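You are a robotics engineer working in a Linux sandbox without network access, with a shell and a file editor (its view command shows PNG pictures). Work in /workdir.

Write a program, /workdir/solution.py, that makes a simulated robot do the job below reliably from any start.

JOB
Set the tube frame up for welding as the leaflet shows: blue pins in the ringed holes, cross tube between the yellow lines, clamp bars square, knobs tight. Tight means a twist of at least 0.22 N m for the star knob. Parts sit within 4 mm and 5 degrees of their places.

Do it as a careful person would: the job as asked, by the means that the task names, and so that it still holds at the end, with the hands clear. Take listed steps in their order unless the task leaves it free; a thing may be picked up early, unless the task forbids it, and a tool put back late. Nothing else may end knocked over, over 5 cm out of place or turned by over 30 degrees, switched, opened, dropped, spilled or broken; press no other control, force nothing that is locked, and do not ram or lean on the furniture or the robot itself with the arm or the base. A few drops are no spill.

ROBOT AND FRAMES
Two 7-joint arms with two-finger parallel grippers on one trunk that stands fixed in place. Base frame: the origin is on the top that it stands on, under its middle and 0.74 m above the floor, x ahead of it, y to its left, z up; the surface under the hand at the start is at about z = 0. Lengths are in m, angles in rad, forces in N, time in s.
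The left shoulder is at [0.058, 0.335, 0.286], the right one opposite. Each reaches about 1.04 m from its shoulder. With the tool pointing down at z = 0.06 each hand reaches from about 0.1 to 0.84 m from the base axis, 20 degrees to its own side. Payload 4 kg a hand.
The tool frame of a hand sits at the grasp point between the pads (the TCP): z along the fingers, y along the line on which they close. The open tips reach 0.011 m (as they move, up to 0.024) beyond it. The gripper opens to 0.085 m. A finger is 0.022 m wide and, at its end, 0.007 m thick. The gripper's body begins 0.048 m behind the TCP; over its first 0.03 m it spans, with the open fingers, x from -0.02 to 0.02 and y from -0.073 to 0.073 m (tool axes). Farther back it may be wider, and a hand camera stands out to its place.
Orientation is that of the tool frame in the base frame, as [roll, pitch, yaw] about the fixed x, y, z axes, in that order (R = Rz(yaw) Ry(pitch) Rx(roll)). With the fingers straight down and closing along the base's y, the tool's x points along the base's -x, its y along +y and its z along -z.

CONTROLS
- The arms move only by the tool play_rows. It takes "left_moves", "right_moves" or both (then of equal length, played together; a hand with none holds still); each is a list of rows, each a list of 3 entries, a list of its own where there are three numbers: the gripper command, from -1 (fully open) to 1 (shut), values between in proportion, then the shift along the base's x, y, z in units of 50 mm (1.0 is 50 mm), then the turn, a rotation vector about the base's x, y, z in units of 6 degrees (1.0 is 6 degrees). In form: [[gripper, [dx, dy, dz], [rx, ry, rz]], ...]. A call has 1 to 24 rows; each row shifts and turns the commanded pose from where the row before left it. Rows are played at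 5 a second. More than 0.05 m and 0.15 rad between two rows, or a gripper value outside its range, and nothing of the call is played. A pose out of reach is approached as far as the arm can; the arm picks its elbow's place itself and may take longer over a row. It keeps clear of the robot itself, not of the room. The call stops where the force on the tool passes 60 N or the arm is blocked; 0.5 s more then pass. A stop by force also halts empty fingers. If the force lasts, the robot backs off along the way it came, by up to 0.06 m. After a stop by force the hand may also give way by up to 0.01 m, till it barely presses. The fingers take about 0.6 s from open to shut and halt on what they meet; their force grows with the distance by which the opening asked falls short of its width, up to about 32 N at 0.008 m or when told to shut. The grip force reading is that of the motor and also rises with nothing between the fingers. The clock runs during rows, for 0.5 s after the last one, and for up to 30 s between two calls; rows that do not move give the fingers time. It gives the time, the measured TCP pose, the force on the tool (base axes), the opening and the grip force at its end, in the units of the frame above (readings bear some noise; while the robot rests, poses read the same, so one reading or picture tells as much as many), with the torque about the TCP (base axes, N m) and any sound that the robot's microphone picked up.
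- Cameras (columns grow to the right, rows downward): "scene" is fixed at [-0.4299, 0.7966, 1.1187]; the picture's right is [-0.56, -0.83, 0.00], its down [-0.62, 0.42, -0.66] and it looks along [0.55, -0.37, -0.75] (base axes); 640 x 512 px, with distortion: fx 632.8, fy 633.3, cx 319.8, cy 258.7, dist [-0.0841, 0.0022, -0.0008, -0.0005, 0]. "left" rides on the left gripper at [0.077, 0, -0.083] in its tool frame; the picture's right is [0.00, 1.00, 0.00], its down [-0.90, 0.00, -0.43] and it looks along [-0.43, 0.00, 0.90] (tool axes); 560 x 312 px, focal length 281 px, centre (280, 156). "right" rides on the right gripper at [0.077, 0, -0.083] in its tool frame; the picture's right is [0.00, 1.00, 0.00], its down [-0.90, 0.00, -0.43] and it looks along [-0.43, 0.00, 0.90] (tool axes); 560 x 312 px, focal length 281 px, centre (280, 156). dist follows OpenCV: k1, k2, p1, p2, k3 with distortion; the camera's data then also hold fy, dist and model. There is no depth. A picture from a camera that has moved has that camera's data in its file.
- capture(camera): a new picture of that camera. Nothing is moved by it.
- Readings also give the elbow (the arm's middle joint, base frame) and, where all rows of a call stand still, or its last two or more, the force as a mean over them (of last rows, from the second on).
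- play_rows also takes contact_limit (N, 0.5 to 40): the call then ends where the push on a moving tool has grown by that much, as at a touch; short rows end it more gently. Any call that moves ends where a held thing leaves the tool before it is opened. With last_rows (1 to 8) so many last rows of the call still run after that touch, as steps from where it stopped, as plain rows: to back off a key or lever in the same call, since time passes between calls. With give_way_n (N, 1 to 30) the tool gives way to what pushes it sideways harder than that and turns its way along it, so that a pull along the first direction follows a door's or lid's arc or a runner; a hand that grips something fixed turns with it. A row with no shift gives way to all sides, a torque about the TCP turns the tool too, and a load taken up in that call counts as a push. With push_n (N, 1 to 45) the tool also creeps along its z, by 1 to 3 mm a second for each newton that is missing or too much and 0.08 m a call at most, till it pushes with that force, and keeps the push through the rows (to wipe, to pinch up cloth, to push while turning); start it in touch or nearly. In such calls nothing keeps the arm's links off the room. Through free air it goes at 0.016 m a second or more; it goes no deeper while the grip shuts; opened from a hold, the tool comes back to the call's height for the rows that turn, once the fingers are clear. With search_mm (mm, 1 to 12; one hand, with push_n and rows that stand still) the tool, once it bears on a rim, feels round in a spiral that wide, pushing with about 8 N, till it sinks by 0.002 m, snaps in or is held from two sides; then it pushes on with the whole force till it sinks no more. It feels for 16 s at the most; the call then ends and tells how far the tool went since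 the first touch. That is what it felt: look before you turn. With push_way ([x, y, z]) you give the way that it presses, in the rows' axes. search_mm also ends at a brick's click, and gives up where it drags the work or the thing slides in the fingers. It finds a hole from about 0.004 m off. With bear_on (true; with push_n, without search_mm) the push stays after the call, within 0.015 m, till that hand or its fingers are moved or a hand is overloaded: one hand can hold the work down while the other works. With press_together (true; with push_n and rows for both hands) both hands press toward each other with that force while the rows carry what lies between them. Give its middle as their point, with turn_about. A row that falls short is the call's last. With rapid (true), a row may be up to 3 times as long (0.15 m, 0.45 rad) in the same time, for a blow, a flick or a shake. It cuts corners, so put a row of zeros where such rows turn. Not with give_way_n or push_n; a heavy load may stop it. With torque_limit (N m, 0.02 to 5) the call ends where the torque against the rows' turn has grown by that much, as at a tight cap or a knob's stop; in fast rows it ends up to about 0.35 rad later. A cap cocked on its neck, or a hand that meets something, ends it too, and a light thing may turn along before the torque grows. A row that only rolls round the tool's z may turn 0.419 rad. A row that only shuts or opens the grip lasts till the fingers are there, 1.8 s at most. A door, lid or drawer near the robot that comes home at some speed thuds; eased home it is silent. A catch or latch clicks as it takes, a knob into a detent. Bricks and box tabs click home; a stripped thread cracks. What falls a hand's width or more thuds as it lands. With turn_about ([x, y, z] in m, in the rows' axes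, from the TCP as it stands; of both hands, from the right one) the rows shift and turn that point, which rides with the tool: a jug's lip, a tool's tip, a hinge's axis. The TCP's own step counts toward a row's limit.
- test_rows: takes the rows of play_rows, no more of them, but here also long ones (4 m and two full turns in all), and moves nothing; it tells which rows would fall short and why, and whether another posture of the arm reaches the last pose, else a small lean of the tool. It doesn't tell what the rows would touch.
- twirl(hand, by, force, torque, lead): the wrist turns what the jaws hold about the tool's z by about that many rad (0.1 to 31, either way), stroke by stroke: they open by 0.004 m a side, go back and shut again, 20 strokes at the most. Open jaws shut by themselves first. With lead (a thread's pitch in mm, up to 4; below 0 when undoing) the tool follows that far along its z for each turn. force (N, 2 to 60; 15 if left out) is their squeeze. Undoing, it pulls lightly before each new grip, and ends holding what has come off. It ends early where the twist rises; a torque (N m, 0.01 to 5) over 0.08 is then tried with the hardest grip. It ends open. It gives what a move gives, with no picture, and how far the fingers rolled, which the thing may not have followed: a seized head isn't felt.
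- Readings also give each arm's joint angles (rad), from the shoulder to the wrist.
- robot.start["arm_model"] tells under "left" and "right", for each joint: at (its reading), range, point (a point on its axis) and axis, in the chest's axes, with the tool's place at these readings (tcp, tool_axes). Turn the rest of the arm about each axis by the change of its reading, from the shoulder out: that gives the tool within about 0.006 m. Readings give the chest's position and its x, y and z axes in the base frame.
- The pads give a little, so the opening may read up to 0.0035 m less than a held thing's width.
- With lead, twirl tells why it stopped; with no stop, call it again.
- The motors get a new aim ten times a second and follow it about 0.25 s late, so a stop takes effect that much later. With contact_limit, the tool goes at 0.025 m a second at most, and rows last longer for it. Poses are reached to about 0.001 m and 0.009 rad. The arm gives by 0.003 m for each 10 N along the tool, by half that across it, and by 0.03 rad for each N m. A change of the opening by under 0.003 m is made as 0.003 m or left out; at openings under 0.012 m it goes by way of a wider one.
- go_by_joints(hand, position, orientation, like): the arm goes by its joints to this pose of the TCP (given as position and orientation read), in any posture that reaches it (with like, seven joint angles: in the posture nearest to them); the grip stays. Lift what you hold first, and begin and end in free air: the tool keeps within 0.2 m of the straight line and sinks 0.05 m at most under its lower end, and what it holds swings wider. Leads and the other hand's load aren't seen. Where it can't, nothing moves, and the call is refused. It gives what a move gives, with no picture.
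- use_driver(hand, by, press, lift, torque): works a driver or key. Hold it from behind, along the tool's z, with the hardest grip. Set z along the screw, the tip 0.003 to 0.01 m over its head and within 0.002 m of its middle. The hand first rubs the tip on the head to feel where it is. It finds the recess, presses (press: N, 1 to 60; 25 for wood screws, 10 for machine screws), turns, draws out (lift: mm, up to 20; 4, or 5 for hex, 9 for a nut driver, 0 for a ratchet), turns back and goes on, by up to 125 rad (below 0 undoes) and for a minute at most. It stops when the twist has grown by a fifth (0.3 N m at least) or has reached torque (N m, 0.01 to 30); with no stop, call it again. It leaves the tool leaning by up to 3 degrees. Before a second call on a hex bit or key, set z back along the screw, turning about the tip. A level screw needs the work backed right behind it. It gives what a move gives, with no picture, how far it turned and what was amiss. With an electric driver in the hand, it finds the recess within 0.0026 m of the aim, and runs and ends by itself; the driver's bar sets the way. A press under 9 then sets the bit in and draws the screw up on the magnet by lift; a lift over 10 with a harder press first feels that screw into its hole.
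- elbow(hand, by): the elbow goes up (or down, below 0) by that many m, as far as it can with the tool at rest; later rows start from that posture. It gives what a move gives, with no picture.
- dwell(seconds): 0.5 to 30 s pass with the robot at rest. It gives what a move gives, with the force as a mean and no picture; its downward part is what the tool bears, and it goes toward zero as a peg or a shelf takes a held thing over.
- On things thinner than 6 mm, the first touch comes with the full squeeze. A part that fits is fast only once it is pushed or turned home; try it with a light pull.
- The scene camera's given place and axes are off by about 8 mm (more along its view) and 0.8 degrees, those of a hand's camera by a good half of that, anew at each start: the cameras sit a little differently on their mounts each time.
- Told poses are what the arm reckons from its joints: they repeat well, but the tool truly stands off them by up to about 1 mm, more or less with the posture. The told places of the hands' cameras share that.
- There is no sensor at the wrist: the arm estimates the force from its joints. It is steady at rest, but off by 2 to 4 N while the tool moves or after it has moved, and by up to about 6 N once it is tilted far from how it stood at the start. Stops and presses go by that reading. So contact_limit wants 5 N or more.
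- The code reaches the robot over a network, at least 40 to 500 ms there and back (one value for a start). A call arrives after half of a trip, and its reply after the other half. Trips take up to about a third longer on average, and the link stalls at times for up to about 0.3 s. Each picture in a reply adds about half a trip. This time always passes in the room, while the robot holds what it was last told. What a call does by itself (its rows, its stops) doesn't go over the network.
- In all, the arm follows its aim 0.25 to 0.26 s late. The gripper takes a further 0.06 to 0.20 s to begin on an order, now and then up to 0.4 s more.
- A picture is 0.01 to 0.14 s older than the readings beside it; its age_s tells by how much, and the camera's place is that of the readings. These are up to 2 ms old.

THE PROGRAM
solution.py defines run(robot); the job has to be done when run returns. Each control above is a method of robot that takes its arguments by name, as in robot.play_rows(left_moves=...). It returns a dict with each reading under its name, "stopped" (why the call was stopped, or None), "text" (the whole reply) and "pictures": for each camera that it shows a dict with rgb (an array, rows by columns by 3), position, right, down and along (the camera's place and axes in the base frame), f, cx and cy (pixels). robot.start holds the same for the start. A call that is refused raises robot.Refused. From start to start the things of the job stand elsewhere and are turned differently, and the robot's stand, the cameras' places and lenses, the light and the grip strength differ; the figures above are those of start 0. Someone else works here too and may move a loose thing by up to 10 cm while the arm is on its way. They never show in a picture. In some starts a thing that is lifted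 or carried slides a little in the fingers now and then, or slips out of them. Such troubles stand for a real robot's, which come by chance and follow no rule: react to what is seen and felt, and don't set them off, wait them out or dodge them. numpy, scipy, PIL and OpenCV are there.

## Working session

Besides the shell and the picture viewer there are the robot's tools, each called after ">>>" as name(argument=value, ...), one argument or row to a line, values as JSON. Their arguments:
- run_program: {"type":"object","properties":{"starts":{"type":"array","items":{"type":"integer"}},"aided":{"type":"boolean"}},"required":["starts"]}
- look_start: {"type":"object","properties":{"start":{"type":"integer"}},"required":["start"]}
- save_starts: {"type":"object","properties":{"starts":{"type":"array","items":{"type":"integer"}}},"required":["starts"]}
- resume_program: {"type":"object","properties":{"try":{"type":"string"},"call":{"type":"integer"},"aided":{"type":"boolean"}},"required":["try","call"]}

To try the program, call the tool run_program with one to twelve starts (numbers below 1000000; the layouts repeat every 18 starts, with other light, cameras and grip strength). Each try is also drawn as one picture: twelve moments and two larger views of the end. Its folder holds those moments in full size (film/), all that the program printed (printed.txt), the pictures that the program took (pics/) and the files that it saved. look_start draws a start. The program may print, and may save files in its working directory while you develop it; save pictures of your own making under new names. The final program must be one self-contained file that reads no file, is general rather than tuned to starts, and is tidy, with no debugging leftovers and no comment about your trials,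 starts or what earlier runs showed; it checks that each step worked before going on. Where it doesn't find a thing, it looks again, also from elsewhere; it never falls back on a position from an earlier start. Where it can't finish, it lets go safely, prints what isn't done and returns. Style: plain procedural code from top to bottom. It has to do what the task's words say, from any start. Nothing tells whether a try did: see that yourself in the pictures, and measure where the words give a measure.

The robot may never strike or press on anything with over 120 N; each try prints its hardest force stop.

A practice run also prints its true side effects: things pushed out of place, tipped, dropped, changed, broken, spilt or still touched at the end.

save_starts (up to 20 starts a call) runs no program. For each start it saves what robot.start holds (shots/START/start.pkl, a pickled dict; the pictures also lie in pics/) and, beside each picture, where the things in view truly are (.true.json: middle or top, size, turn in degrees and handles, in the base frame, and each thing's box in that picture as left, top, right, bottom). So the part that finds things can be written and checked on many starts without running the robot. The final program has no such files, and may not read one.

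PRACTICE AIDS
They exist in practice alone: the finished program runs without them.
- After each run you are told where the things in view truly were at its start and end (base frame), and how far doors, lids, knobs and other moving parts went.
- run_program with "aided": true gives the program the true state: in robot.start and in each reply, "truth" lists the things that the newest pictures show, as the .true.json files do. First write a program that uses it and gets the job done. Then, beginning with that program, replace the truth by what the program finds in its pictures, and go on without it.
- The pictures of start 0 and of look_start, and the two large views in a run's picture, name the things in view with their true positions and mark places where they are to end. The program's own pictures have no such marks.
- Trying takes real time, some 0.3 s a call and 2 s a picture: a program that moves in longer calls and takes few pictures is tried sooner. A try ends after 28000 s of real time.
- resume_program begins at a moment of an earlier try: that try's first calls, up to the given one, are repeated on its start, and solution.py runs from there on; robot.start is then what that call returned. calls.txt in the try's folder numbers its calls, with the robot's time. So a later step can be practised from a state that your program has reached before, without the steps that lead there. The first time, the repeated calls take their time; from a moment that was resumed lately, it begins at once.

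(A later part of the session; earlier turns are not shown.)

```bash
cd /workdir && cat src/10_head.py src/20_cam.py src/25_parts.py
```

```text
"""Set a tube frame up for welding: stop pins, tubes, cross tube, clamp bars, star knobs.

The hand cameras are first calibrated on the holes of the jig plate. Each part is then found in
their pictures, picked up, measured in the fingers, put in its place and checked there.
"""
import itertools
from types import SimpleNamespace

import cv2
import numpy as np
from scipy import ndimage
from scipy.optimize import least_squares
from scipy.spatial.transform import Rotation

# The jig, in its own frame: u along the long side, v away from the robot.
PLATE_TOP = 0.036
PLATE_HALF = (0.175, 0.125)
HOLES = np.array([(0.05 * i, 0.05 * j) for i in range(-3, 4) for j in range(-2, 3)])
RINGS = np.array([(-0.15, 0), (-0.1, 0.1), (-0.1, -0.1), (0.1, 0.1), (0.1, -0.1), (0.15, 0)])
STUDS = np.array([(-0.075, 0.0), (0.075, 0.0)])
STUD_HEIGHT = 0.046

# Half sizes of the parts (of a pin, its head). A mitred tube's long side is toward its +y.
HALF = {"pin": (0.0125, 0.0125, 0.011), "long tube": (0.1365, 0.01, 0.01),
        "short tube": (0.0865, 0.01, 0.01), "cross tube": (0.066, 0.01, 0.01),
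        "clamp bar": (0.086, 0.014, 0.005), "knob": (0.0225, 0.0225, 0.012)}
COUNT = {"pin": 6, "long tube": 2, "short tube": 2, "cross tube": 1, "clamp bar": 2, "knob": 2}
TUBES = ("long tube", "short tube", "cross tube")
MITRED = TUBES[:2]
ROUND = ("pin", "knob")
TONE = {"pin": "blue", "clamp bar": "red", "knob": "dark", **{kind: "pale" for kind in TUBES}}
KNOB_GROUND = -2.6  # the darkest tone against which a knob's outline shows
RED_BLEED = 1.0  # pixels by which a clamp bar looks larger against the dark plate
KNOB_SLANT = 0.925  # the tilt of a knob that rests on its hub and two lobes
PIN_BLOCK_TOP = 0.022
CLUTTER_TOP = 0.055

# How far a part's pose may be off in a fit: three shifts, three turns.
FLAT = (0.01, 0.01, 0, 0, 0, 0.3)
FREE = (0.01, 0.01, 0.01, 0.2, 0.2, 0.3)
SEATED = (0.01, 0.01, 0.0003, 0.002, 0.002, 0.2)
AS_GRIPPED = (0.005, 0.0005, 0.0002, 0.005, 0.005, 0.005)
SLID = (0.005, 0.0005, 0.003, 0.005, 0.08, 0.005)

# Handling: how far above its seat a part can meet a rim, and the jaws' play round a part.
RIM = {"pin": 0.016, "long tube": 0.022, "short tube": 0.022, "cross tube": 0.02, "clamp bar": 0.026, "knob": 0.016}
HOVER = 0.07
PICK_PLAY, RELEASE_PLAY, WIDE_PLAY = 0.016, 0.012, 0.03

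# The knobs: pitch (mm), twist to tighten to (N m), and how far above its seat a knob meets the thread.
KNOB_PITCH, KNOB_TORQUE, KNOB_THREAD = 1.25, 0.3, 0.009

# The robot.
HANDS = ("left", "right")
SIDE = {"left": (-0.6, -0.19), "right": (0.19, 0.6)}
CAMERA_AT = np.array([0.077, 0.0, -0.083])
CAMERA_AXES = np.array([[0, 1, 0], [-0.9025, 0, -0.4307], [-0.4307, 0, 0.9025]]).T
MAST = np.array([(-0.025, 0.0), (-0.09, 0.0)])
UPPER_ARM, FOREARM, WRIST_BACK = 0.4208, 0.3143, 0.3095
FINGERS_DOWN = np.diag([-1.0, 1.0, -1.0])
UP = np.array([0.0, 0.0, 1.0])

# The map of the bench top.
CELL = 0.004
MAP_CORNER = np.array([-0.5, -0.9])
MAP_POINTS = np.stack(np.meshgrid(np.arange(440) * CELL + MAP_CORNER[0], np.arange(520) * CELL + MAP_CORNER[1],
                                  [0.0]), axis=-1)[:, :, 0]

# What is known of the robot and the bench as the job goes on.
W = SimpleNamespace()


class Trouble(Exception):
    """A step did not go as planned."""


class OutOfReach(Trouble):
    """The arm has no way to a pose."""


# ---------------------------------------------------------------- geometry

def wrap(angle):
    return (angle + np.pi) % (2 * np.pi) - np.pi


def unit(vectors):
    return vectors / np.maximum(np.linalg.norm(vectors, axis=-1, keepdims=True), 1e-12)


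def heading(angle):
    return np.array([np.cos(angle), np.sin(angle), 0.0])


def bearing(vector):
    return np.arctan2(vector[1], vector[0])


def spin(angle):
    c, s = np.cos(angle), np.sin(angle)
    return np.array([[c, -s, 0], [s, c, 0], [0, 0, 1.0]])


def turned(vector):
    return Rotation.from_rotvec(vector).as_matrix()


def axes_of(poses):
    """Tool axes of poses (x, y, z, yaw, lean, roll).

    With no lean or roll the fingers point down and the camera is behind them as seen along yaw.
    """
    return Rotation.from_euler("xyz", np.asarray(poses)[..., [5, 4, 3]] * [1, -1, 1]).as_matrix() @ FINGERS_DOWN


def pose_of(at, axes):
    angles = Rotation.from_matrix(axes @ FINGERS_DOWN).as_euler("xyz")
    return np.concatenate([at, angles[..., ::-1] * [1, -1, 1]], axis=-1)


def moved(pose, by):
    return pose + np.concatenate([by, np.zeros(3)])


def raised(pose, by):
    return moved(pose, by * UP)


def circle(radius, z=0.0, count=24):
    angles = np.arange(count) * 2 * np.pi / count
    return np.stack([radius * np.cos(angles), radius * np.sin(angles), np.full(count, z)], axis=1)


def on_plate(uv, height=0.0, plate=None):
    """Base-frame points for jig coordinates."""
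    x, y, yaw = W.plate if plate is None else plate
    return np.array([x, y, PLATE_TOP + height]) + np.asarray(uv, float)[..., :2] @ spin(yaw)[:, :2].T


def to_plate(points):
    return (np.asarray(points)[..., :2] - W.plate[:2]) @ spin(W.plate[2])[:2, :2]


def over_plate(points, margin=0.0):
    return (np.abs(to_plate(points)) < np.add(PLATE_HALF, margin)).all(axis=-1)


# ---------------------------------------------------------------- cameras

def make_view(picture, hand, gap):
    told = np.array([picture["right"], picture["down"], picture["along"]], float).T
    view = SimpleNamespace(
        hand=hand, gap=gap, rgb=np.asarray(picture["rgb"]), told_at=np.array(picture["position"], float),
        told_axes=Rotation.from_matrix(told).as_matrix(), f=picture["f"],
        centre=np.array([picture["cx"], picture["cy"]], float))
    view.tool_axes = view.told_axes @ CAMERA_AXES.T
    view.tool_at = view.told_at - view.tool_axes @ CAMERA_AT
    return corrected(view)


def corrected(view):
    """Apply the camera's calibration, and work out the tones in which the parts stand out by about 1."""
    view.fingers = finger_mask(mounted(view, W.mount[view.hand]))
    view.smooth = cv2.GaussianBlur(view.rgb.astype(np.float32), (0, 0), 0.6) / W.white[view.hand]
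    red, green, blue = np.moveaxis(view.smooth, -1, 0)
    view.tones = {"blue": (blue - green) / np.sqrt(blue + green + 10) / 2.8,
                  "red": (red - 2 * green + blue) / np.sqrt(red + green + 10) / 3.8,
                  "pale": np.sqrt(np.minimum(red, 1.15 * blue) + 5) / 2.6,
                  "dark": -np.sqrt(red + green + blue + 5 * np.abs(cv2.blur(green - red, (3, 3))) + 15) / 6.5}
    view.tones["black"], view.tones["any"] = view.tones["dark"], np.sqrt(view.smooth + 10) / 3.5
    return view


def mounted(view, mount):
    """Correct the told camera place by the measured error of its mount."""
    view.at = view.told_at + view.told_axes @ mount[:3]
    view.axes = view.told_axes @ turned(mount[3:])
    return view


def project(view, points):
    local = (np.asarray(points) - view.at) @ view.axes
    return view.centre + view.f * local[..., :2] / np.maximum(local[..., 2:], 1e-3)


def back_project(view, pixels, z):
    flat = (np.asarray(pixels, float) - view.centre) / view.f
    rays = np.concatenate([flat, np.ones_like(flat[..., :1])], axis=-1) @ view.axes.T
    return view.at + rays * (z - view.at[2]) / np.minimum(rays[..., 2:], -1e-3)


def in_picture(view, pixels, margin=2):
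    rows, columns = view.rgb.shape[:2]
    return ((pixels >= margin) & (pixels <= np.array([columns, rows]) - 1 - margin)).all(axis=-1)


def finger_mask(view):
    """1 where the hand's own fingers may be in the picture."""
    mask, tip, half = np.zeros(view.rgb.shape[:2], np.uint8), tip_length(view.gap), view.gap / 2
    stations = [(tip + 0.001, half, half + 0.009, 0.0125), (tip - 0.02, half, half + 0.013, 0.0125),
                (tip - 0.039, half, half + 0.026, 0.0145), (-0.035, half + 0.002, 0.072, 0.021), (-0.05, 0.01, 0.075, 0.021)]
    for side, k in itertools.product((-1, 1), range(len(stations) - 1)):
        corners = np.array([(x * depth, side * y, z) for z, inner, outer, depth in stations[k:k + 2]
                            for x in (-1, 1) for y in (inner, outer)])
        pixels = project(view, view.tool_at + corners @ view.tool_axes.T)
        cv2.fillConvexPoly(mask, cv2.convexHull(np.round(pixels).astype(np.int32)), 1)
    return mask.astype(np.float32)


def in_view(view, pixels):
    """Whether pixels are in the picture and not behind the fingers."""
    return in_picture(view, pixels) & (sample(view.fingers, pixels) < 0.5)


def sample(image, pixels):
    flat = np.clip(pixels, -1000, 2000).reshape(-1, 2)
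    grid = np.zeros((len(flat) // 256 + 1, 256, 2), np.float32)
    grid.reshape(-1, 2)[:len(flat)] = flat
    values = cv2.remap(image, grid, None, cv2.INTER_LINEAR, borderMode=cv2.BORDER_REPLICATE)
    return values.reshape((-1,) + image.shape[2:])[:len(flat)].reshape(np.shape(pixels)[:-1] + image.shape[2:])


def steepest(image, pixels, normals, reach):
    """Where an image rises (a colour one: changes) most steeply along each normal: pixels, and how steeply."""
    steps = np.arange(-reach - 1, reach + 1.01, 0.25)
    profile = sample(image, pixels[..., None, :] + steps[:, None] * normals[..., None, :])
    slope = ndimage.gaussian_filter1d(profile, 2.0, axis=1, order=1, mode="nearest") * 4
    if image.ndim == 3:
        slope = np.linalg.norm(slope, axis=-1)
    k = slope[..., 4:-4].argmax(axis=-1)[..., None] + 4
    before, peak, after = (np.take_along_axis(slope, k + d, axis=-1)[..., 0] for d in (-1, 0, 1))
    shift = np.clip(0.5 * (before - after) / np.minimum(before - 2 * peak + after, -1e-6), -1, 1)
    return pixels + (steps[k[..., 0]] + 0.25 * shift)[..., None] * normals, peak


def fit_circle(view, image, centre, radius, reach):
    """Centre, radius and scatter (pixels) of a level circle at whose rim the image rises outward."""
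    ring = circle(1.0, count=32)
    pixels = project(view, centre + radius * ring)
    if not in_picture(view, pixels).all():
        return None
    along = np.roll(pixels, -1, axis=0) - np.roll(pixels, 1, axis=0)
    normals = along[:, ::-1] * [1, -1] / np.linalg.norm(along, axis=1, keepdims=True)
    normals *= np.sign(np.sum(normals * (pixels - pixels.mean(axis=0))))
    found, slope = steepest(image, pixels, normals, reach)
    rim = back_project(view, found, centre[2]) - centre
    pixel_size = radius / np.linalg.norm(pixels - pixels.mean(axis=0), axis=1).mean()
    design = np.column_stack([2 * rim[:, :2], np.ones(len(rim))])
    weight = np.ones(len(rim))
    for _ in range(5):
        x, y, c = np.linalg.lstsq(design * weight[:, None], (rim ** 2).sum(axis=1) * weight, rcond=None)[0]
        size = np.sqrt(max(c + x * x + y * y, 1e-9))
        miss = (np.linalg.norm(rim - [x, y, 0], axis=1) - size) / pixel_size
        weight = 1 / np.sqrt(1 + (miss / 0.4) ** 4)
    return centre + [x, y, 0], size, np.quantile(np.abs(miss), 0.8), np.quantile(slope, 0.2)


# ---------------------------------------------------------------- the plate

def yellowness(view):
    red, green, blue = np.moveaxis(view.smooth, -1, 0)
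    return np.minimum(red, 1.15 * green) - blue


def ring_candidates(view):
    """Places of yellow rings with a dark middle."""
    yellow = yellowness(view)
    mask = (yellow > 0.3 * view.smooth.max(axis=-1)) & (yellow > 25)
    contours, nesting = cv2.findContours(mask.astype(np.uint8), cv2.RETR_CCOMP, cv2.CHAIN_APPROX_NONE)
    places = []
    for k, contour in enumerate(contours):
        if nesting[0, k, 2] >= 0 and len(contour) > 15:
            rim = back_project(view, contour[:, 0], PLATE_TOP)
            radii = np.linalg.norm(rim - rim.mean(axis=0), axis=1)
            if 0.012 < radii.mean() < 0.020 and radii.std() < 0.0025:
                places.append(rim.mean(axis=0)[:2])
    return np.array(places).reshape(-1, 2)


def plate_from_rings(places):
    """The plate's (x, y, yaw) that explains most rings; None with fewer than four."""
    best, most = None, 3.0
    for a, b in itertools.combinations(places, 2):
        for p, q in itertools.permutations(RINGS, 2):
            if abs(np.linalg.norm(b - a) - np.linalg.norm(q - p)) > 0.012:
                continue
            yaw = bearing(b - a) - bearing(q - p)
            middle = (a + b) / 2 - spin(yaw)[:2, :2] @ (p + q) / 2
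            rings = on_plate(RINGS, plate=(*middle, yaw))[:, :2]
            miss = np.linalg.norm(rings[:, None] - places, axis=2).min(axis=1)
            score = np.sum(1 - 0.2 * miss[miss < 0.012] / 0.012)
            if score > most:
                facing = heading(yaw + np.pi / 2)[:2] @ middle > 0
                best, most = np.array([*middle, wrap(yaw if facing else yaw + np.pi)]), score
    return best


def plate_marks(view, plate, reach):
    """Jig coordinates and pixels of the rings and holes that show clearly."""
    grey, yellow = view.smooth.mean(axis=-1), -yellowness(view)
    marks, pixels = [], []
    for hole in HOLES:
        ringed = np.abs(RINGS - hole).sum(axis=1).min() < 1e-6
        image, radius, steep = (yellow, 0.016, 6.0) if ringed else (grey, 0.0077, 2.0)
        fit = fit_circle(view, image, on_plate(hole, plate=plate), radius, reach)
        fit = fit and fit_circle(view, image, fit[0], radius, 2)
        if fit and abs(fit[1] - radius) < 0.0013 and fit[2] < 0.4 and fit[3] > steep:
            marks.append(hole)
            pixels.append(project(view, fit[0]))
    return np.array(marks).reshape(-1, 2), np.array(pixels).reshape(-1, 2)


def registered(view):
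    """Trim the camera's place in a view of the jig by the holes that show in it."""
    marks, pixels = plate_marks(view, W.plate, 3)
    if len(marks) < 6:
        return view

    def misses(trim):
        return np.append((project(mounted(view, W.mount[view.hand] + trim), on_plate(marks)) - pixels).ravel() / 0.2,
                         trim / np.repeat([0.001, 0.002], 3))

    return mounted(view, W.mount[view.hand] + least_squares(misses, np.zeros(6), loss="soft_l1", x_scale=0.001).x)


# ---------------------------------------------------------------- the parts' shapes

def new_part(kind, at, axes):
    return SimpleNamespace(kind=kind, at=np.array(at, float), axes=np.array(axes, float), quality=0.0, shown=0.0,
                           views=[], sure=False)


def rings(*sizes, at=(0.0, 0.0, 0.0), count=20):
    return np.vstack([circle(radius, z, count) for radius, z in sizes]) + at


def bar_corners(kind):
    length, width, height = HALF[kind]
    cut = 2 * width if kind in MITRED else 0.0
    return np.array([(x * (length - cut * (y < 0)), y * width, z * height)
                     for z in (1, -1) for x, y in ((1, 1), (-1, 1), (-1, -1), (1, -1))])


# Each part as convex pieces.
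PIECES = {kind: [bar_corners(kind)] for kind in TUBES + ("clamp bar",)}
PIECES["pin"] = [rings((0.0125, -0.011), (0.0125, 0.009), (0.0105, 0.011)), rings((0.008, -0.011), (0.008, -0.0255), (0.0065, -0.027))]
PIECES["knob"] = [rings((0.0115, -0.012), (0.0115, 0.012))] + [
    rings((0.0072, -0.001), (0.008, 0.0003), (0.008, 0.0107), (0.0072, 0.012), at=at, count=14) for at in circle(0.0145, count=5)]


def corners_of(part, piece=None):
    return part.at + (np.vstack(PIECES[part.kind]) if piece is None else piece) @ part.axes.T


def spine_of(part):
    return part.at + np.linspace(-1, 1, 9)[:, None] * HALF[part.kind][0] * part.axes[:, 0]


def is_upright(part):
    return part.axes[2, 2] > 0.97


def in_pin_block(part):
    return part.kind == "pin" and is_upright(part) and abs(part.at[2] - 0.011 - PIN_BLOCK_TOP) < 0.003


def on_stud(part):
    studs = on_plate(STUDS)[:, :2]
    return np.linalg.norm(studs - part.at[:2], axis=1).min() < 0.012 and part.at[2] < PLATE_TOP + STUD_HEIGHT + 0.01


def top_face(part):
    """The corners, in order, of the side of a tube or bar that faces up most."""
    corners = PIECES[part.kind][0]
    k = 1 + np.argmax(np.abs(part.axes[2, 1:]))
    face = corners[corners[:, k] * part.axes[2, k] > 0]
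    return face[np.argsort(np.arctan2(face[:, 3 - k] / HALF[part.kind][3 - k], face[:, 0]))]


def showing(part, view):
    """The pieces whose outlines can be seen, each with its tone, the nearest first. Of a shiny tube that is the top alone."""
    if part.kind in TUBES:
        return [(top_face(part), "pale")]
    facing = unit(view.at - part.at) @ part.axes[:, 2]
    if part.kind == "pin":
        head, shank = zip(PIECES["pin"], ("blue", "any"))
        return [head] if is_upright(part) else [head, shank] if facing > -0.05 else [shank, head]
    pieces = [(piece, TONE[part.kind]) for piece in PIECES[part.kind]]
    if part.kind == "clamp bar" and is_upright(part) and not on_stud(part):
        return [(circle(0.0044, 0.005, 16), "black")] + pieces
    if part.kind == "knob" and abs(facing) > 0.45:
        return [(circle(0.004, 0.0115 * np.sign(facing), 28), "black")] + pieces
    return pieces


def hull_of(pixels):
    """The convex outline of pixels: the numbers of its corners and the outward normals of its sides."""
    order = cv2.convexHull(pixels.astype(np.float32), returnPoints=False)[:, 0]
    sides = pixels[np.roll(order, -1)] - pixels[order]
    return order, unit(sides[:, ::-1] * [1, -1])


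def outside_by(corners, pixels):
    """How far pixels are outside the convex outline of corners."""
    order, normals = hull_of(corners)
    return (pixels @ normals.T - np.sum(corners[order] * normals, axis=1)).max(axis=-1)


def hiders(part, view):
    """The other known parts close to this one in the picture, as pixels of their corners and the height up to
    which they hide its outline. In front of another tube a tube's outline doesn't show at any height."""
    own, near = project(view, corners_of(part)), []
    for other in W.parts:
        corners = corners_of(other)
        pixels = project(view, corners)
        if not same_part(part, other) and (pixels.min(axis=0) < own.max(axis=0) + 8).all() and (
                pixels.max(axis=0) > own.min(axis=0) - 8).all():
            near.append((pixels, np.inf if part.kind in TUBES and other.kind in TUBES else corners[:, 2].max()))
    return near


def same_part(part, other):
    return part.kind == other.kind and np.linalg.norm(part.at - other.at) < 0.016


def outline(part, view, hidden_by):
    """Samples along a part's outline in a view: points, pixels, outward normals, tones, and which ones show."""
    pieces = [(corners_of(part, piece), tone) for piece, tone in showing(part, view)]
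    drawn = [project(view, corners) for corners, _ in pieces]
    samples = []
    for k, (corners, tone) in enumerate(pieces):
        order, normals = hull_of(drawn[k])
        after = np.roll(order, -1)
        counts = np.interp(np.linalg.norm(drawn[k][after] - drawn[k][order], axis=1), (2.5, 35, 400, 1200), (1, 14, 14, 60)).astype(int)
        side = np.repeat(np.arange(len(order)), counts)
        share = (np.arange(len(side)) - (np.cumsum(counts) - counts)[side] + 1) / (counts[side] + 1)
        points = corners[order][side] + share[:, None] * (corners[after] - corners[order])[side]
        pixels = project(view, points)
        free = np.ones(len(points), bool)
        for j, (_, other_tone) in enumerate(pieces):
            if j < k or (j > k and other_tone == tone):
                free &= outside_by(drawn[j], pixels) > 0.7
        samples.append((points[free], pixels[free], normals[side][free], np.full(free.sum(), tone)))
    points, pixels, normals, tones = (np.concatenate(column) for column in zip(*samples))
    shown = in_view(view, pixels + 2 * normals) & unhidden(view.at[None], points)[0]
    if part.kind == "knob" and part.at[2] > PLATE_TOP + 0.025:
        shown &= (tones == "black") | (sample(view.tones["dark"], pixels + 4 * normals) < KNOB_GROUND)
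    for corners, top in hidden_by:
        shown &= (points[:, 2] > top + 0.003) | (outside_by(corners, pixels) > 2.5)
    return points, pixels, normals, tones, shown


def outline_misses(part, view, hidden_by, reach):
    """For the outline's samples that show: how the pose moves them, how far off the picture's edge is,
    and how clear that edge is; also the share of the outline that shows. A pin's shiny shank doesn't pull."""
    points, pixels, normals, tones, shown = outline(part, view, hidden_by)
    points, pixels, normals, tones = points[shown], pixels[shown], normals[shown], tones[shown]
    local = (points - view.at) @ view.axes
    pixel_size = np.linalg.norm(part.at - view.at) / view.f
    miss, clear = np.zeros((2, len(points)))
    for tone in set(tones):
        some = tones == tone
        found, slope = steepest(view.tones[tone], pixels[some], -normals[some],
                                1 if tone == "any" else np.ceil(max(2, reach / pixel_size)))
        miss[some], clear[some] = np.sum((found - pixels[some]) * normals[some], axis=1), np.clip(slope / 0.08 - 0.2, 0, 1)
    miss -= RED_BLEED * (part.kind == "clamp bar" and on_stud(part))
    push = np.column_stack([normals, -np.sum(normals * local[:, :2], axis=1) / local[:, 2]]) @ view.axes.T
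    push *= (view.f / local[:, 2])[:, None]
    weight = (tones != "any") / (0.6 + 0.001 / pixel_size)
    return np.hstack([push, np.cross(points - part.at, push)]) * weight[:, None], miss * weight, clear, shown.mean()


def shows(view, points):
    return in_view(view, project(view, points)) & unhidden(view.at[None], points)[0]


def fitted(part, views, freedom, reaches=(0.006, 0.003, 0.002), frame=np.eye(3)):
    """A copy of the part, moved to match its outline in the views.

    freedom tells how far it may be off: three shifts and three turns, along the axes of frame.
    """
    part, total = new_part(part.kind, part.at, part.axes), np.zeros(6)
    views = [view for view in views if shows(view, spine_of(part)).any()]
    hidden = [hiders(part, view) for view in views]
    stiffness, both = np.diag(1 / np.square(np.maximum(freedom, 1e-7))), np.kron(np.eye(2), frame)
    for reach in (*reaches, 0.002) if views else ():
        rows, misses, clears, shares = zip(*[outline_misses(part, view, hidden_by, reach)
                                             for view, hidden_by in zip(views, hidden)])
        rows, misses, clears, step = np.vstack(rows) @ both, np.concatenate(misses), np.concatenate(clears), np.zeros(6)
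        for scale in (reach / 0.001, reach / 0.002, 0.6, 0.6):
            weight = clears / (1 + ((misses - rows @ step) / scale) ** 2) ** 2
            step = np.linalg.solve(rows.T * weight @ rows + stiffness, rows.T * weight @ misses - stiffness @ total)
        total += step
        part.at, part.axes = part.at + frame @ step[:3], turned(frame @ step[3:]) @ part.axes
        part.quality = np.sum(clears * (np.abs(misses - rows @ step) < 1)) / max(len(misses), 12)
        part.shown, part.views = max(shares), views
    if views and part.kind == "pin" and is_upright(part):
        top = corners_of(part, circle(0.005, 0.011))
        part.quality *= max(np.mean(sample(view.tones["blue"], project(view, top)) > 0.35) for view in views)
    return part
```

```bash
cd /workdir && cat src/27_find.py src/30_arm.py src/50_cal.py
```

```text
# ---------------------------------------------------------------- finding parts in pictures

def depth_below(kind, axes):
    """How far a part with these axes reaches below its middle; a pin's shank may be in a hole."""
    pieces = PIECES[kind][:1] if kind == "pin" else PIECES[kind]
    return -(np.vstack(pieces) @ axes[2]).min()


def levels_under(kind, point):
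    """The heights on which a part may rest here, the likeliest first."""
    if over_plate(point, 0.005):
        return [PLATE_TOP + rise for rise in {"pin": (0, 0.016), "knob": (0.03, 0, 0.02)}.get(kind, (0, 0.02))]
    return [PIN_BLOCK_TOP, 0.0, 0.016, PIN_BLOCK_TOP + 0.016] if kind == "pin" else [0.0, PIN_BLOCK_TOP]


def canonical(part):
    """The same part, with those of its alike axes that put z up most and, for a pin, y level."""
    if part.kind == "pin":
        side = np.cross(UP, part.axes[:, 2]) + [0, 1e-9, 0]
        part.axes = np.column_stack([np.cross(unit(side), part.axes[:, 2]), unit(side), part.axes[:, 2]])
    elif part.kind != "knob":
        alike = [np.eye(3), turned([0, np.pi, 0])]
        alike += [turned([side * np.pi / 2, 0, 0]) for side in (-1, 1) if part.kind == "cross tube"]
        part.axes = max((part.axes @ turn for turn in alike), key=lambda axes: axes[2, 2])
    return part


def laid_flat(part):
    """The part on its nearest flat side, on the nearest level that may bear it."""
    if part.kind == "knob" and 0.3 < part.axes[2, 2] < 0.88:
        up = max(circle(np.sin(KNOB_SLANT), np.cos(KNOB_SLANT), 5) @ part.axes.T, key=lambda up: up[2])
    elif part.kind in ROUND and abs(part.axes[2, 2]) < 0.7:
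        up = unit(UP - part.axes[2, 2] * part.axes[:, 2])
    else:
        k = 2 if part.kind in ROUND else 1 + np.argmax(np.abs(part.axes[2, 1:]))
        up = part.axes[:, k] * np.sign(part.axes[2, k])
    axes = Rotation.align_vectors([UP], [up])[0].as_matrix() @ part.axes
    heights = np.add(levels_under(part.kind, part.at), depth_below(part.kind, axes))
    return new_part(part.kind, [*part.at[:2], heights[np.argmin(np.abs(heights - part.at[2]))]], axes)


def measured(part, views, reaches=(0.006, 0.003, 0.002)):
    """The part as it lies in the views: flat, unless it matches clearly better aslant."""
    flat = fitted(laid_flat(part), views, FLAT, reaches)
    if flat.quality > 0.92:
        return canonical(flat)
    free = fitted(part, views, FREE, reaches)
    flat = max(flat, fitted(laid_flat(free), views, FLAT, reaches[1:]), key=quality)
    return canonical(flat if flat.quality > free.quality - 0.12 else free)


def quality(part):
    return part.quality


def covered(view, pixel, kinds):
    """Whether a pixel belongs to a known part of these kinds."""
    return any(part.kind in kinds and outside_by(project(view, corners_of(part)), pixel) < 4 for part in W.parts)


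def on_bench(point):
    return block_distances(point, tall_obstacles()) > 0 and (np.abs(to_plate(point)) < (0.8, 0.5)).all()


def blobs(view, kind):
    """The pixels of patches that have a round part's tone and about its size, the clearest first."""
    radius, least, contrast = {"pin": (0.009, 0.45, 0.4), "knob": (0.017, -2.45, 0.22)}[kind]
    steps = np.arange(-1.3, 1.3, 0.0025 / view.at[2]) * view.at[2]
    points = np.stack(np.meshgrid(view.at[0] + steps, view.at[1] + steps, [0.03]), axis=-1)[:, :, 0]
    pixels, cells = project(view, points), radius / 0.0025
    tone = sample(view.tones[TONE[kind]], pixels)
    inside, blurred = cv2.GaussianBlur(tone, (0, 0), cells / 2), cv2.GaussianBlur(tone, (0, 0), 1.0)
    rim = [np.roll(blurred, np.round(step[:2]).astype(int), axis=(0, 1)) for step in circle(cells + 5.5, count=8)]
    score = (inside - np.sort(rim, axis=0)[5]) * (inside > least) * in_view(view, pixels)
    peaks = (score > contrast) & (score == ndimage.maximum_filter(score, int(3 * cells)))
    if kind == "knob":
        peaks &= ~over_plate(points, -0.005)
    return [pixels[peaks][k] for k in np.argsort(-score[peaks]) if on_bench(points[peaks][k])]


def round_guesses(view, views, kind, pixel, fallen):
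    """Poses that a pin or knob seen about this pixel may have; a fallen one may lie any way up."""
    turns = [spin(yaw) for yaw in ((0.0,) if kind == "pin" else (0.0, 0.31, 0.63, 0.94))]
    ways, levels = [np.eye(3)], levels_under(kind, back_project(view, pixel, 0.04))
    if fallen:
        ways += [turned([0, np.pi, 0])] + [spin(k * np.pi / 6) @ turned([0, tilt, 0])
                                           for tilt in (np.pi / 2, KNOB_SLANT) for k in range(12)]
    steps = np.linspace(-0.6, 0.6, 11) * HALF[kind][0]
    shifts = np.array([(x, y, 0) for x in steps for y in steps])
    for axes in (way @ turn for way in ways for turn in turns):
        middles = [back_project(view, pixel, level + depth_below(kind, axes)) for level in (levels if fallen else levels[:1])]
        yield best_placed(new_part(kind, middles[0], axes), views, np.vstack([middle + shifts for middle in middles]))


def best_placed(part, views, places):
    """The part at that of the places where its outline matches the views best, by a quick and lenient measure."""
    total, count = np.zeros(len(places)), 5
    for view in views:
        _, pixels, normals, tones, shown = outline(part, view, [])
        tone, shown = view.tones[TONE[part.kind]], shown & (tones != "any")
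        pixels = pixels[shown] + (project(view, places) - project(view, part.at))[:, None]
        span = normals[shown] * 0.003 * view.f / np.linalg.norm(part.at - view.at)
        total += np.clip((sample(tone, pixels - span) - sample(tone, pixels + span)) / 0.35, -1, 1).sum(axis=1)
        count += shown.sum()
    part.at, part.quality = places[np.argmax(total)], total.max() / count
    return part


def round_part_at(view, views, kind, pixel, fallen):
    """The pin or knob that matches best about this pixel, in a list that is empty if none matches."""
    near = [other for other in views if shows(other, back_project(view, pixel[None], 0.025))[0]]
    guesses = sorted(round_guesses(view, near, kind, pixel, fallen), key=quality)[-16:]
    guesses = sorted((fitted(guess, near, FLAT) for guess in guesses if guess.quality > 0.45), key=quality)[-4:]
    return sorted((measured(guess, views) for guess in guesses), key=quality)[-1:]


def round_parts(views, kind, fallen):
    for view in views:
        for pixel in blobs(view, kind):
            if not covered(view, pixel, HALF):
                yield from round_part_at(view, views, kind, pixel, fallen)


def edge_score(views, tone, points, outward):
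    """How clearly the tone falls outward at each point, as a mean over the views that show it."""
    total, count = np.full(points.shape[:-1], 0.15), 0.5
    span = outward * (0.004 if tone == "red" else 0.0028)
    for view in views:
        inner, outer = project(view, points - span), project(view, points + span)
        shown = in_view(view, outer)
        total = total + shown * np.clip((sample(view.tones[tone], inner) - sample(view.tones[tone], outer)) / 0.4, -1, 1)
        count = count + shown
    return total / count


def straight_edges(view, tone):
    """The straight edges in a picture as pairs of pixels, the longest first."""
    picture = np.clip(view.tones[tone] * 50 + (100 if tone == "red" else -50), 0, 255).astype(np.uint8)
    found = cv2.createLineSegmentDetector(scale=0.6).detect(picture)[0]
    edges = np.zeros((0, 2, 2)) if found is None else found.reshape(-1, 2, 2).astype(float)
    lengths = np.linalg.norm(edges[:, 1] - edges[:, 0], axis=1)
    return [edges[k] for k in np.argsort(-lengths) if lengths[k] > 22 and in_view(view, edges[k].mean(axis=0)[None])[0]]


def strip_along(edge, view, views, kind, fallen, roll):
    """The middle and axes of a top face of this kind's width that has this edge; None if there is none."""
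    _, width, height = np.abs(HALF[kind] @ turned([roll, 0, 0]))
    tops = np.add(levels_under(kind, back_project(view, edge.mean(axis=0), 0.04)), 2 * height)
    heights = [(top, top) for top in tops]
    if fallen:
        heights += list(itertools.product(np.arange(0.01, 0.11, 0.005), repeat=2))
    heights = np.array(heights * 2)
    ends = back_project(view, edge, heights[:, :, None])
    ends[len(ends) // 2:] = ends[len(ends) // 2:, ::-1]
    along = unit(ends[:, 1] - ends[:, 0])
    across = unit(np.cross(UP, along))
    middles = ends[:, :1] + np.linspace(0.1, 0.9, 6)[:, None] * (ends[:, 1:] - ends[:, :1]) + width * across[:, None]
    views = [other for other in views if unhidden(other.at[None], middles[0]).all()]
    score = np.minimum(*[edge_score(views, TONE[kind], middles + side * width * across[:, None],
                                    side * across[:, None]).mean(axis=1) for side in (-1, 1)])
    k = np.argmax(score - 0.15 * np.abs(along[:, 2]) - (np.abs(along[:, 2]) > 0.65))
    if score[k] < 0.4 or not on_bench(middles[k].mean(axis=0)):
        return None
    return middles[k].mean(axis=0), np.column_stack([along[k], across[k], np.cross(along[k], across[k])])


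def part_on_strip(middle, axes, views, kind, roll):
    """The part with its top face on a strip, shifted along it to where its outline matches best."""
    rolled = turned([roll, 0, 0])
    part = new_part(kind, middle - abs(rolled[2] @ HALF[kind]) * axes[:, 2], axes @ rolled)
    face = corners_of(part, top_face(part))
    sides = np.roll(face, -1, axis=0) - face
    outward = unit(np.cross(sides, axes[:, 2]))
    outward *= np.sign(outward[0] @ (face[0] - middle))
    shifts = np.arange(-HALF[kind][0], HALF[kind][0], 0.002)[:, None] * axes[:, 0]
    points = face[:, None] + np.linspace(0.12, 0.88, 7)[:, None] * sides[:, None] + shifts[:, None, None]
    views = [view for view in views if unhidden(view.at[None], spine_of(part)).all()]
    score = edge_score(views, TONE[kind], points, outward[:, None]).mean(axis=(1, 2))
    part.at, part.quality = part.at + shifts[np.argmax(score)], score.max() - 0.05 * abs(np.sin(roll))
    return part


def long_parts(views, kinds, fallen):
    rolls = {kind: [0.0, np.pi, np.pi / 2, -np.pi / 2][:4 if fallen else 2] if kind in MITRED else [0.0] for kind in kinds}
    for side, view in itertools.product((0.0, np.pi / 2) if fallen and "clamp bar" in kinds else (0.0,), views):
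        for edge in straight_edges(view, TONE[kinds[0]]):
            strip = not covered(view, edge.mean(axis=0), TUBES + kinds) and strip_along(edge, view, views, kinds[0], fallen, side)
            if strip:
                guess = max((part_on_strip(*strip, views, kind, side + roll) for kind in kinds for roll in rolls[kind]), key=quality)
                if guess.quality > 0.45:
                    yield measured(canonical(guess), views)


def covering(view, shapes):
    """1 where these convex shapes are in the picture."""
    mask = np.zeros(view.rgb.shape[:2], np.uint8)
    for corners in shapes:
        if shows(view, np.vstack([corners, corners.mean(axis=0)])).any():
            cv2.fillConvexPoly(mask, cv2.convexHull(np.round(project(view, corners)).astype(np.int32)), 1)
    return mask


def odd_spot(views):
    """Where on the jig the views show something dark that doesn't belong there; None if nowhere.

    A black knob hardly stands out from the plate, but it has sharp edges and hides what is pale or red.
    """
    spots = on_plate(np.stack(np.meshgrid(np.arange(-0.18, 0.18, 0.0025), np.arange(-0.13, 0.13, 0.0025)), axis=-1), 0.018)
    shapes = ([corners_of(part) for part in W.parts] + [circle(0.0085) + hole for hole in on_plate(HOLES)]
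              + [rings((0.005, 0), (0.005, STUD_HEIGHT), at=stud) for stud in on_plate(STUDS)])
    total, count = np.zeros(spots.shape[:2]), 0.3
    for view in views:
        grey, pixels = np.log(view.smooth.mean(axis=-1) + 25), project(view, spots)
        sharp = np.abs(cv2.GaussianBlur(grey, (0, 0), 0.8) - cv2.GaussianBlur(grey, (0, 0), 1.8))
        bare = over_plate(back_project(view, np.indices(grey.shape)[::-1].transpose(1, 2, 0), PLATE_TOP))
        bare &= (covering(view, shapes) == 0) & (yellowness(view) < 12) & (view.fingers == 0)
        tops = covering(view, [corners_of(part, top_face(part)) for part in W.parts if part.kind not in ROUND])
        tops &= (covering(view, [corners_of(part) for part in known("knob")]) == 0) & (view.fingers == 0)
        odd = (cv2.erode(bare.astype(np.uint8), np.ones((9, 9))) * np.clip(sharp / 0.015 - 0.7, 0, 1)
               + cv2.erode(tops, np.ones((5, 5))) * (view.tones["dark"] > -2.2))
        total += ndimage.gaussian_filter(sample(odd.astype(np.float32), pixels) * in_view(view, pixels), 4)
        count += ndimage.gaussian_filter(1.0 * in_view(view, pixels), 4)
    score = total / count
    return spots[np.unravel_index(score.argmax(), score.shape)] if score.max() > 0.14 else None


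def known(kind):
    return [part for part in W.parts if part.kind == kind]


def forget(part):
    W.parts = [other for other in W.parts if other is not part]


def mislaid(part):
    """Note that a part is not where it was thought to be, so that it is looked for from there on."""
    forget(part)
    W.last_seen[part.kind] = part.at
    W.sought.discard(part.kind)


def is_gone(part, views):
    """Whether the views show a part's spot, but not the part."""
    there = fitted(part, views, FLAT)
    return there.shown > 0.8 and there.quality < 0.5


def find_parts(views, kind, fallen=False):
    """Add the missing parts of this kind (of tubes, all kinds) that show in the views to the known ones."""
    kinds = tuple(other for other in (TUBES if kind in TUBES else (kind,)) if len(known(other)) < COUNT[other])
    if not kinds:
        return
    first = len(W.parts)
    for part in round_parts(views, kind, fallen) if kind in ROUND else long_parts(views, kinds, fallen):
        doubted = part.quality < 0.95 and any(same_part(part, other) for other in W.ruled_out)
        if part.quality > 0.68 and part.shown > 0.5 and not doubted and not any(same_part(part, other) for other in W.parts):
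            W.parts.append(part)
    W.parts, found = W.parts[:first], W.parts[first:]
    for part in sorted(found, key=lambda part: -part.quality - 0.3 * part.shown - 0.1 * min(len(part.views), 2)):
        if len(known(part.kind)) < COUNT[part.kind]:
            part.sure = not fallen and part.quality > 0.88 and part.shown > 0.8 and part.axes[2, 2] > 0.9999
            W.parts.append(part)
    for view in views:
        update_map(view)


def update_map(view):
    """Lower the map where a view shows the green bench or a known part; the rest counts as clutter."""
    red, green, blue = np.moveaxis(cv2.blur(view.smooth, (3, 3)), -1, 0)
    bench = (green - red > 0.045 * (green + red)) & (np.abs(blue - green) < 0.08 * (blue + green))
    explained = covering(view, [corners_of(part) for part in W.parts])
    near = np.linalg.norm(MAP_POINTS - view.at * [1, 1, 0], axis=-1) < 1.5 * view.at[2]
    pixels, heights = project(view, MAP_POINTS[near]), W.heights[near]
    shown = in_view(view, pixels)
    heights[shown & (sample(cv2.dilate(explained, np.ones((7, 7))), pixels) > 0) & (heights > PIN_BLOCK_TOP)] = 0
    heights[shown & (sample(cv2.erode(bench.astype(np.uint8), np.ones((2, 2))), pixels) > 0)] = 0
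    W.heights[near] = heights
    W.heights[over_plate(MAP_POINTS, 0.03) & (W.heights > 0)] = PIN_BLOCK_TOP
    W.heights[over_plate(MAP_POINTS, 0.004)] = 0
    if W.leaflet is not None:
        W.heights[block_distances(MAP_POINTS, W.leaflet[None]) < 0.012] = 0
    for part in filter(in_pin_block, W.parts):
        distance = np.linalg.norm(MAP_POINTS - part.at * [1, 1, 0], axis=-1)
        W.heights[(distance < 0.022) | ((distance < 0.05) & (W.heights > 0))] = PIN_BLOCK_TOP
    for top in (PIN_BLOCK_TOP, CLUTTER_TOP):
        taken = cv2.morphologyEx((W.heights >= top).astype(np.uint8), cv2.MORPH_OPEN, np.ones((3, 3)))
        W.distance_to[top] = cv2.distanceTransform(1 - taken, cv2.DIST_L2, 5) * CELL - CELL / 2

# ---------------------------------------------------------------- driving the arms

def note(reply):
    W.now = reply
    return reply


def other_hand(hand):
    return HANDS[1 - HANDS.index(hand)]


def pose_now(hand):
    return pose_of(np.array(W.now[hand + "_position"], float),
                   Rotation.from_euler("xyz", W.now[hand + "_orientation"]).as_matrix())


def opening(hand):
    return W.now[hand + "_finger_gap"]


def difference(goal, pose):
    change = goal - pose
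    change[..., 3] = wrap(change[..., 3])
    return change


def line(start, end, step):
    """Poses along a straight move, close enough together to be one row each."""
    change = difference(end, start)
    count = int(np.ceil(max(np.linalg.norm(change[:3]) / step, np.linalg.norm(change[3:]) / 0.11, 1e-3)))
    return start + np.outer(np.arange(1, count + 1) / count, change)


def rows_through(hand, poses, step):
    """Rows for play_rows that lead from the present pose through the given ones."""
    rows, last = [], pose_now(hand)
    for goal in poses:
        for pose in line(last, goal, step):
            turn = Rotation.from_matrix(axes_of(pose) @ axes_of(last).T).as_rotvec()
            rows.append([W.grip[hand], ((pose - last)[:3] / 0.05).tolist(), (turn / np.radians(6)).tolist()])
            last = pose
    return rows


def still_row(hand):
    return [W.grip[hand], [0.0, 0.0, 0.0], [0.0, 0.0, 0.0]]


def play(hand, rows, **options):
    """Play rows, as many as there are; returns why they were stopped, if they were."""
    for k in range(0, len(rows), 24):
        if note(W.robot.play_rows(**{hand + "_moves": rows[k:k + 24]}, **options))["stopped"]:
            return W.now["stopped"]
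    return None


def set_jaws(hand, gap):
    W.grip[hand] = float(np.clip(1 - gap / 0.0425, -1, 1))
    play(hand, [still_row(hand)])


def shift(hand, goal, step=0.02, **options):
    """A straight move; returns why it was stopped, if it was."""
    return play(hand, rows_through(hand, [goal], step) + [still_row(hand)], **options)


def must_shift(hand, goal, step=0.02):
    heed(hand, shift(hand, goal, step))


def heed(hand, stop=None):
    """Raise Trouble if the hand was stopped, or has lost what it held."""
    if W.held[hand] is not None and (opening(hand) < 0.006 or "left the tool" in (stop or "")):
        raise Trouble("the %s slipped out of the %s hand" % (W.held[hand].kind, hand))
    if stop:
        raise Trouble("the %s hand was stopped: %s" % (hand, stop))


def look(hand):
    return make_view(W.robot.capture(camera=hand)["pictures"][hand], hand, opening(hand))


# ---------------------------------------------------------------- the plate, the cameras' mounts and the leaflet

def find_plate():
    places = np.zeros((0, 2))
    for x, y, lean in ((0.33, 0.11, -0.25), (0.40, 0.0, -0.25), (0.28, 0.2, -0.25), (0.3, -0.05, 0.0), (0.42, 0.15, 0.0)):
        travel("right", np.array([x, y, 0.35, 0.0, lean, 0.0]))
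        view = look("right")
        places = np.vstack([places, ring_candidates(view)])
        W.plate = plate_from_rings(places)
        if W.plate is not None:
            return view
    raise Trouble("the jig plate was not found")


def calibrate(hand):
    """Measure the plate's place and the error of this hand's camera mount from views of the holes."""
    side = np.sign(twist_of(hand, pose_now(hand)))
    views = []
    for u, v, z, twist in ((0, -0.02, 0.28, 2.6), (-0.09, -0.04, 0.15, 2.5), (0.09, -0.04, 0.15, 2.5),
                           (0, 0, 0.15, 1.3), (0, 0, 0.15, 0.0), (0, 0, 0.15, -1.3), (0, 0, 0.15, -2.5)):
        try:
            travel(hand, upright(hand, on_plate((u, v)), z, side * twist))
        except OutOfReach:
            continue
        views.append(look(hand))
    if len(views) < 5:
        raise Trouble("the %s hand can't get over the jig" % hand)

    def misses(x):
        return np.concatenate([(project(mounted(view, x[3:]), on_plate(marks, plate=x[:3])) - pixels).ravel()
                               for view, (marks, pixels) in zip(views, seen)] + [x[3:] / 0.02])

    first = plate_from_rings(ring_candidates(views[0]))
    x = np.concatenate([W.plate if first is None else first, W.mount[hand]])
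    for count, reach in ((1, 6), (3, 8), (4, 14), (7, 14), (7, 3)):
        seen = [plate_marks(mounted(view, x[3:]), x[:3], reach) for view in views[:count]]
        x = least_squares(misses, x, loss="soft_l1", f_scale=0.4, x_scale=0.01).x
    if sum(len(marks) >= 6 for marks, _ in seen) < 5 or np.median(np.abs(misses(x))) > 0.4:
        raise Trouble("the %s camera could not be calibrated" % hand)
    W.plate, W.plate_for[hand], W.mount[hand] = x[:3], x[:3], x[3:]
    W.white[hand] = W.white[hand] * plate_colour(views)
    return [corrected(view) for view in views]


def plate_colour(views):
    """The cast of the grey plate between its holes."""
    spots = on_plate(HOLES[(HOLES < HOLES.max(axis=0)).all(axis=1)] + 0.025)
    colours = np.vstack([sample(view.smooth, project(view, spots))[in_view(view, project(view, spots))] for view in views])
    colours = colours[colours.sum(axis=1) >= np.quantile(colours.sum(axis=1), 0.33)]
    return np.median(colours / colours.mean(axis=1, keepdims=True), axis=0)


def leaflet_block(at, yaw):
    """The leaflet by the middle of its lower edge: a sheet that leans back by 30 degrees."""
    return block(at + 0.0965 * heading(yaw + np.pi / 2), yaw, (0.21, 0.0965), 0.167, slope=1.732)


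def find_leaflet(views):
    """Find the pale sheet that stands behind the plate by its outline against the bench."""
    across, up = np.linspace(-0.19, 0.19, 14), np.linspace(0.02, 0.16, 7)
    edges = np.array([(u, 0.0, 0, 1) for u in across] + [(-0.21, s, 1, 0) for s in up] + [(0.21, s, -1, 0) for s in up])
    sheet = np.array([[1, 0, 0], [0, 0.5, 0.866]])
    inside, outside = (edges[:, :2] + 0.007 * edges[:, 2:]) @ sheet, (edges[:, :2] - 0.007 * edges[:, 2:]) @ sheet
    places = on_plate([(u, v) for u in np.arange(-0.16, 0.161, 0.006) for v in np.arange(0.13, 0.33, 0.005)]) * [1, 1, 0]
    reds = [np.log(view.smooth[..., 0] + 10) for view in views]
    best = (0.0, None)
    for yaw in W.plate[2] + np.radians(np.arange(-16, 17, 2)):
        total, count = 0.0, 0.0
        for view, red in zip(views, reds):
            near, far = (project(view, places[:, None] + points @ spin(yaw).T) for points in (inside, outside))
            shown = in_view(view, near) & in_view(view, far)
            total += (shown * np.clip(sample(red, near) - sample(red, far), -0.4, 0.4) / 0.4)
            count += shown
        score = (total / np.maximum(count, 1)).mean(axis=1)
        if score.max() > best[0]:
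            best = (score.max(), leaflet_block(places[score.argmax()], yaw))
    return best[1] if best[0] > 0.5 else None


def begin(robot):
    W.robot, W.plate, W.plate_for, W.leaflet, W.parts, W.active = robot, None, {}, None, [], "left"
    W.mount = {hand: np.zeros(6) for hand in HANDS}
    W.white = {hand: np.ones(3, np.float32) for hand in HANDS}
    W.grip = {hand: -1.0 for hand in HANDS}
    W.held = {hand: None for hand in HANDS}
    W.heights = np.full(MAP_POINTS.shape[:2], CLUTTER_TOP)
    W.distance_to = {CLUTTER_TOP: np.zeros(MAP_POINTS.shape[:2], np.float32)}
    W.last_seen, W.ruled_out, W.sought, W.came_from, W.in_doubt = {}, [], set(), None, False
    W.refused = {hand: [] for hand in HANDS}
    W.grips = {kind: grips_for(kind) for kind in HALF}
    W.places = job_places()
    note(robot.start)
    W.shoulder = {hand: np.add(robot.start["chest position"], robot.start["arm_model"][hand]["point"][0]) * [1, 1, 0]
                  + robot.start["chest position"][2] * UP for hand in HANDS}
```

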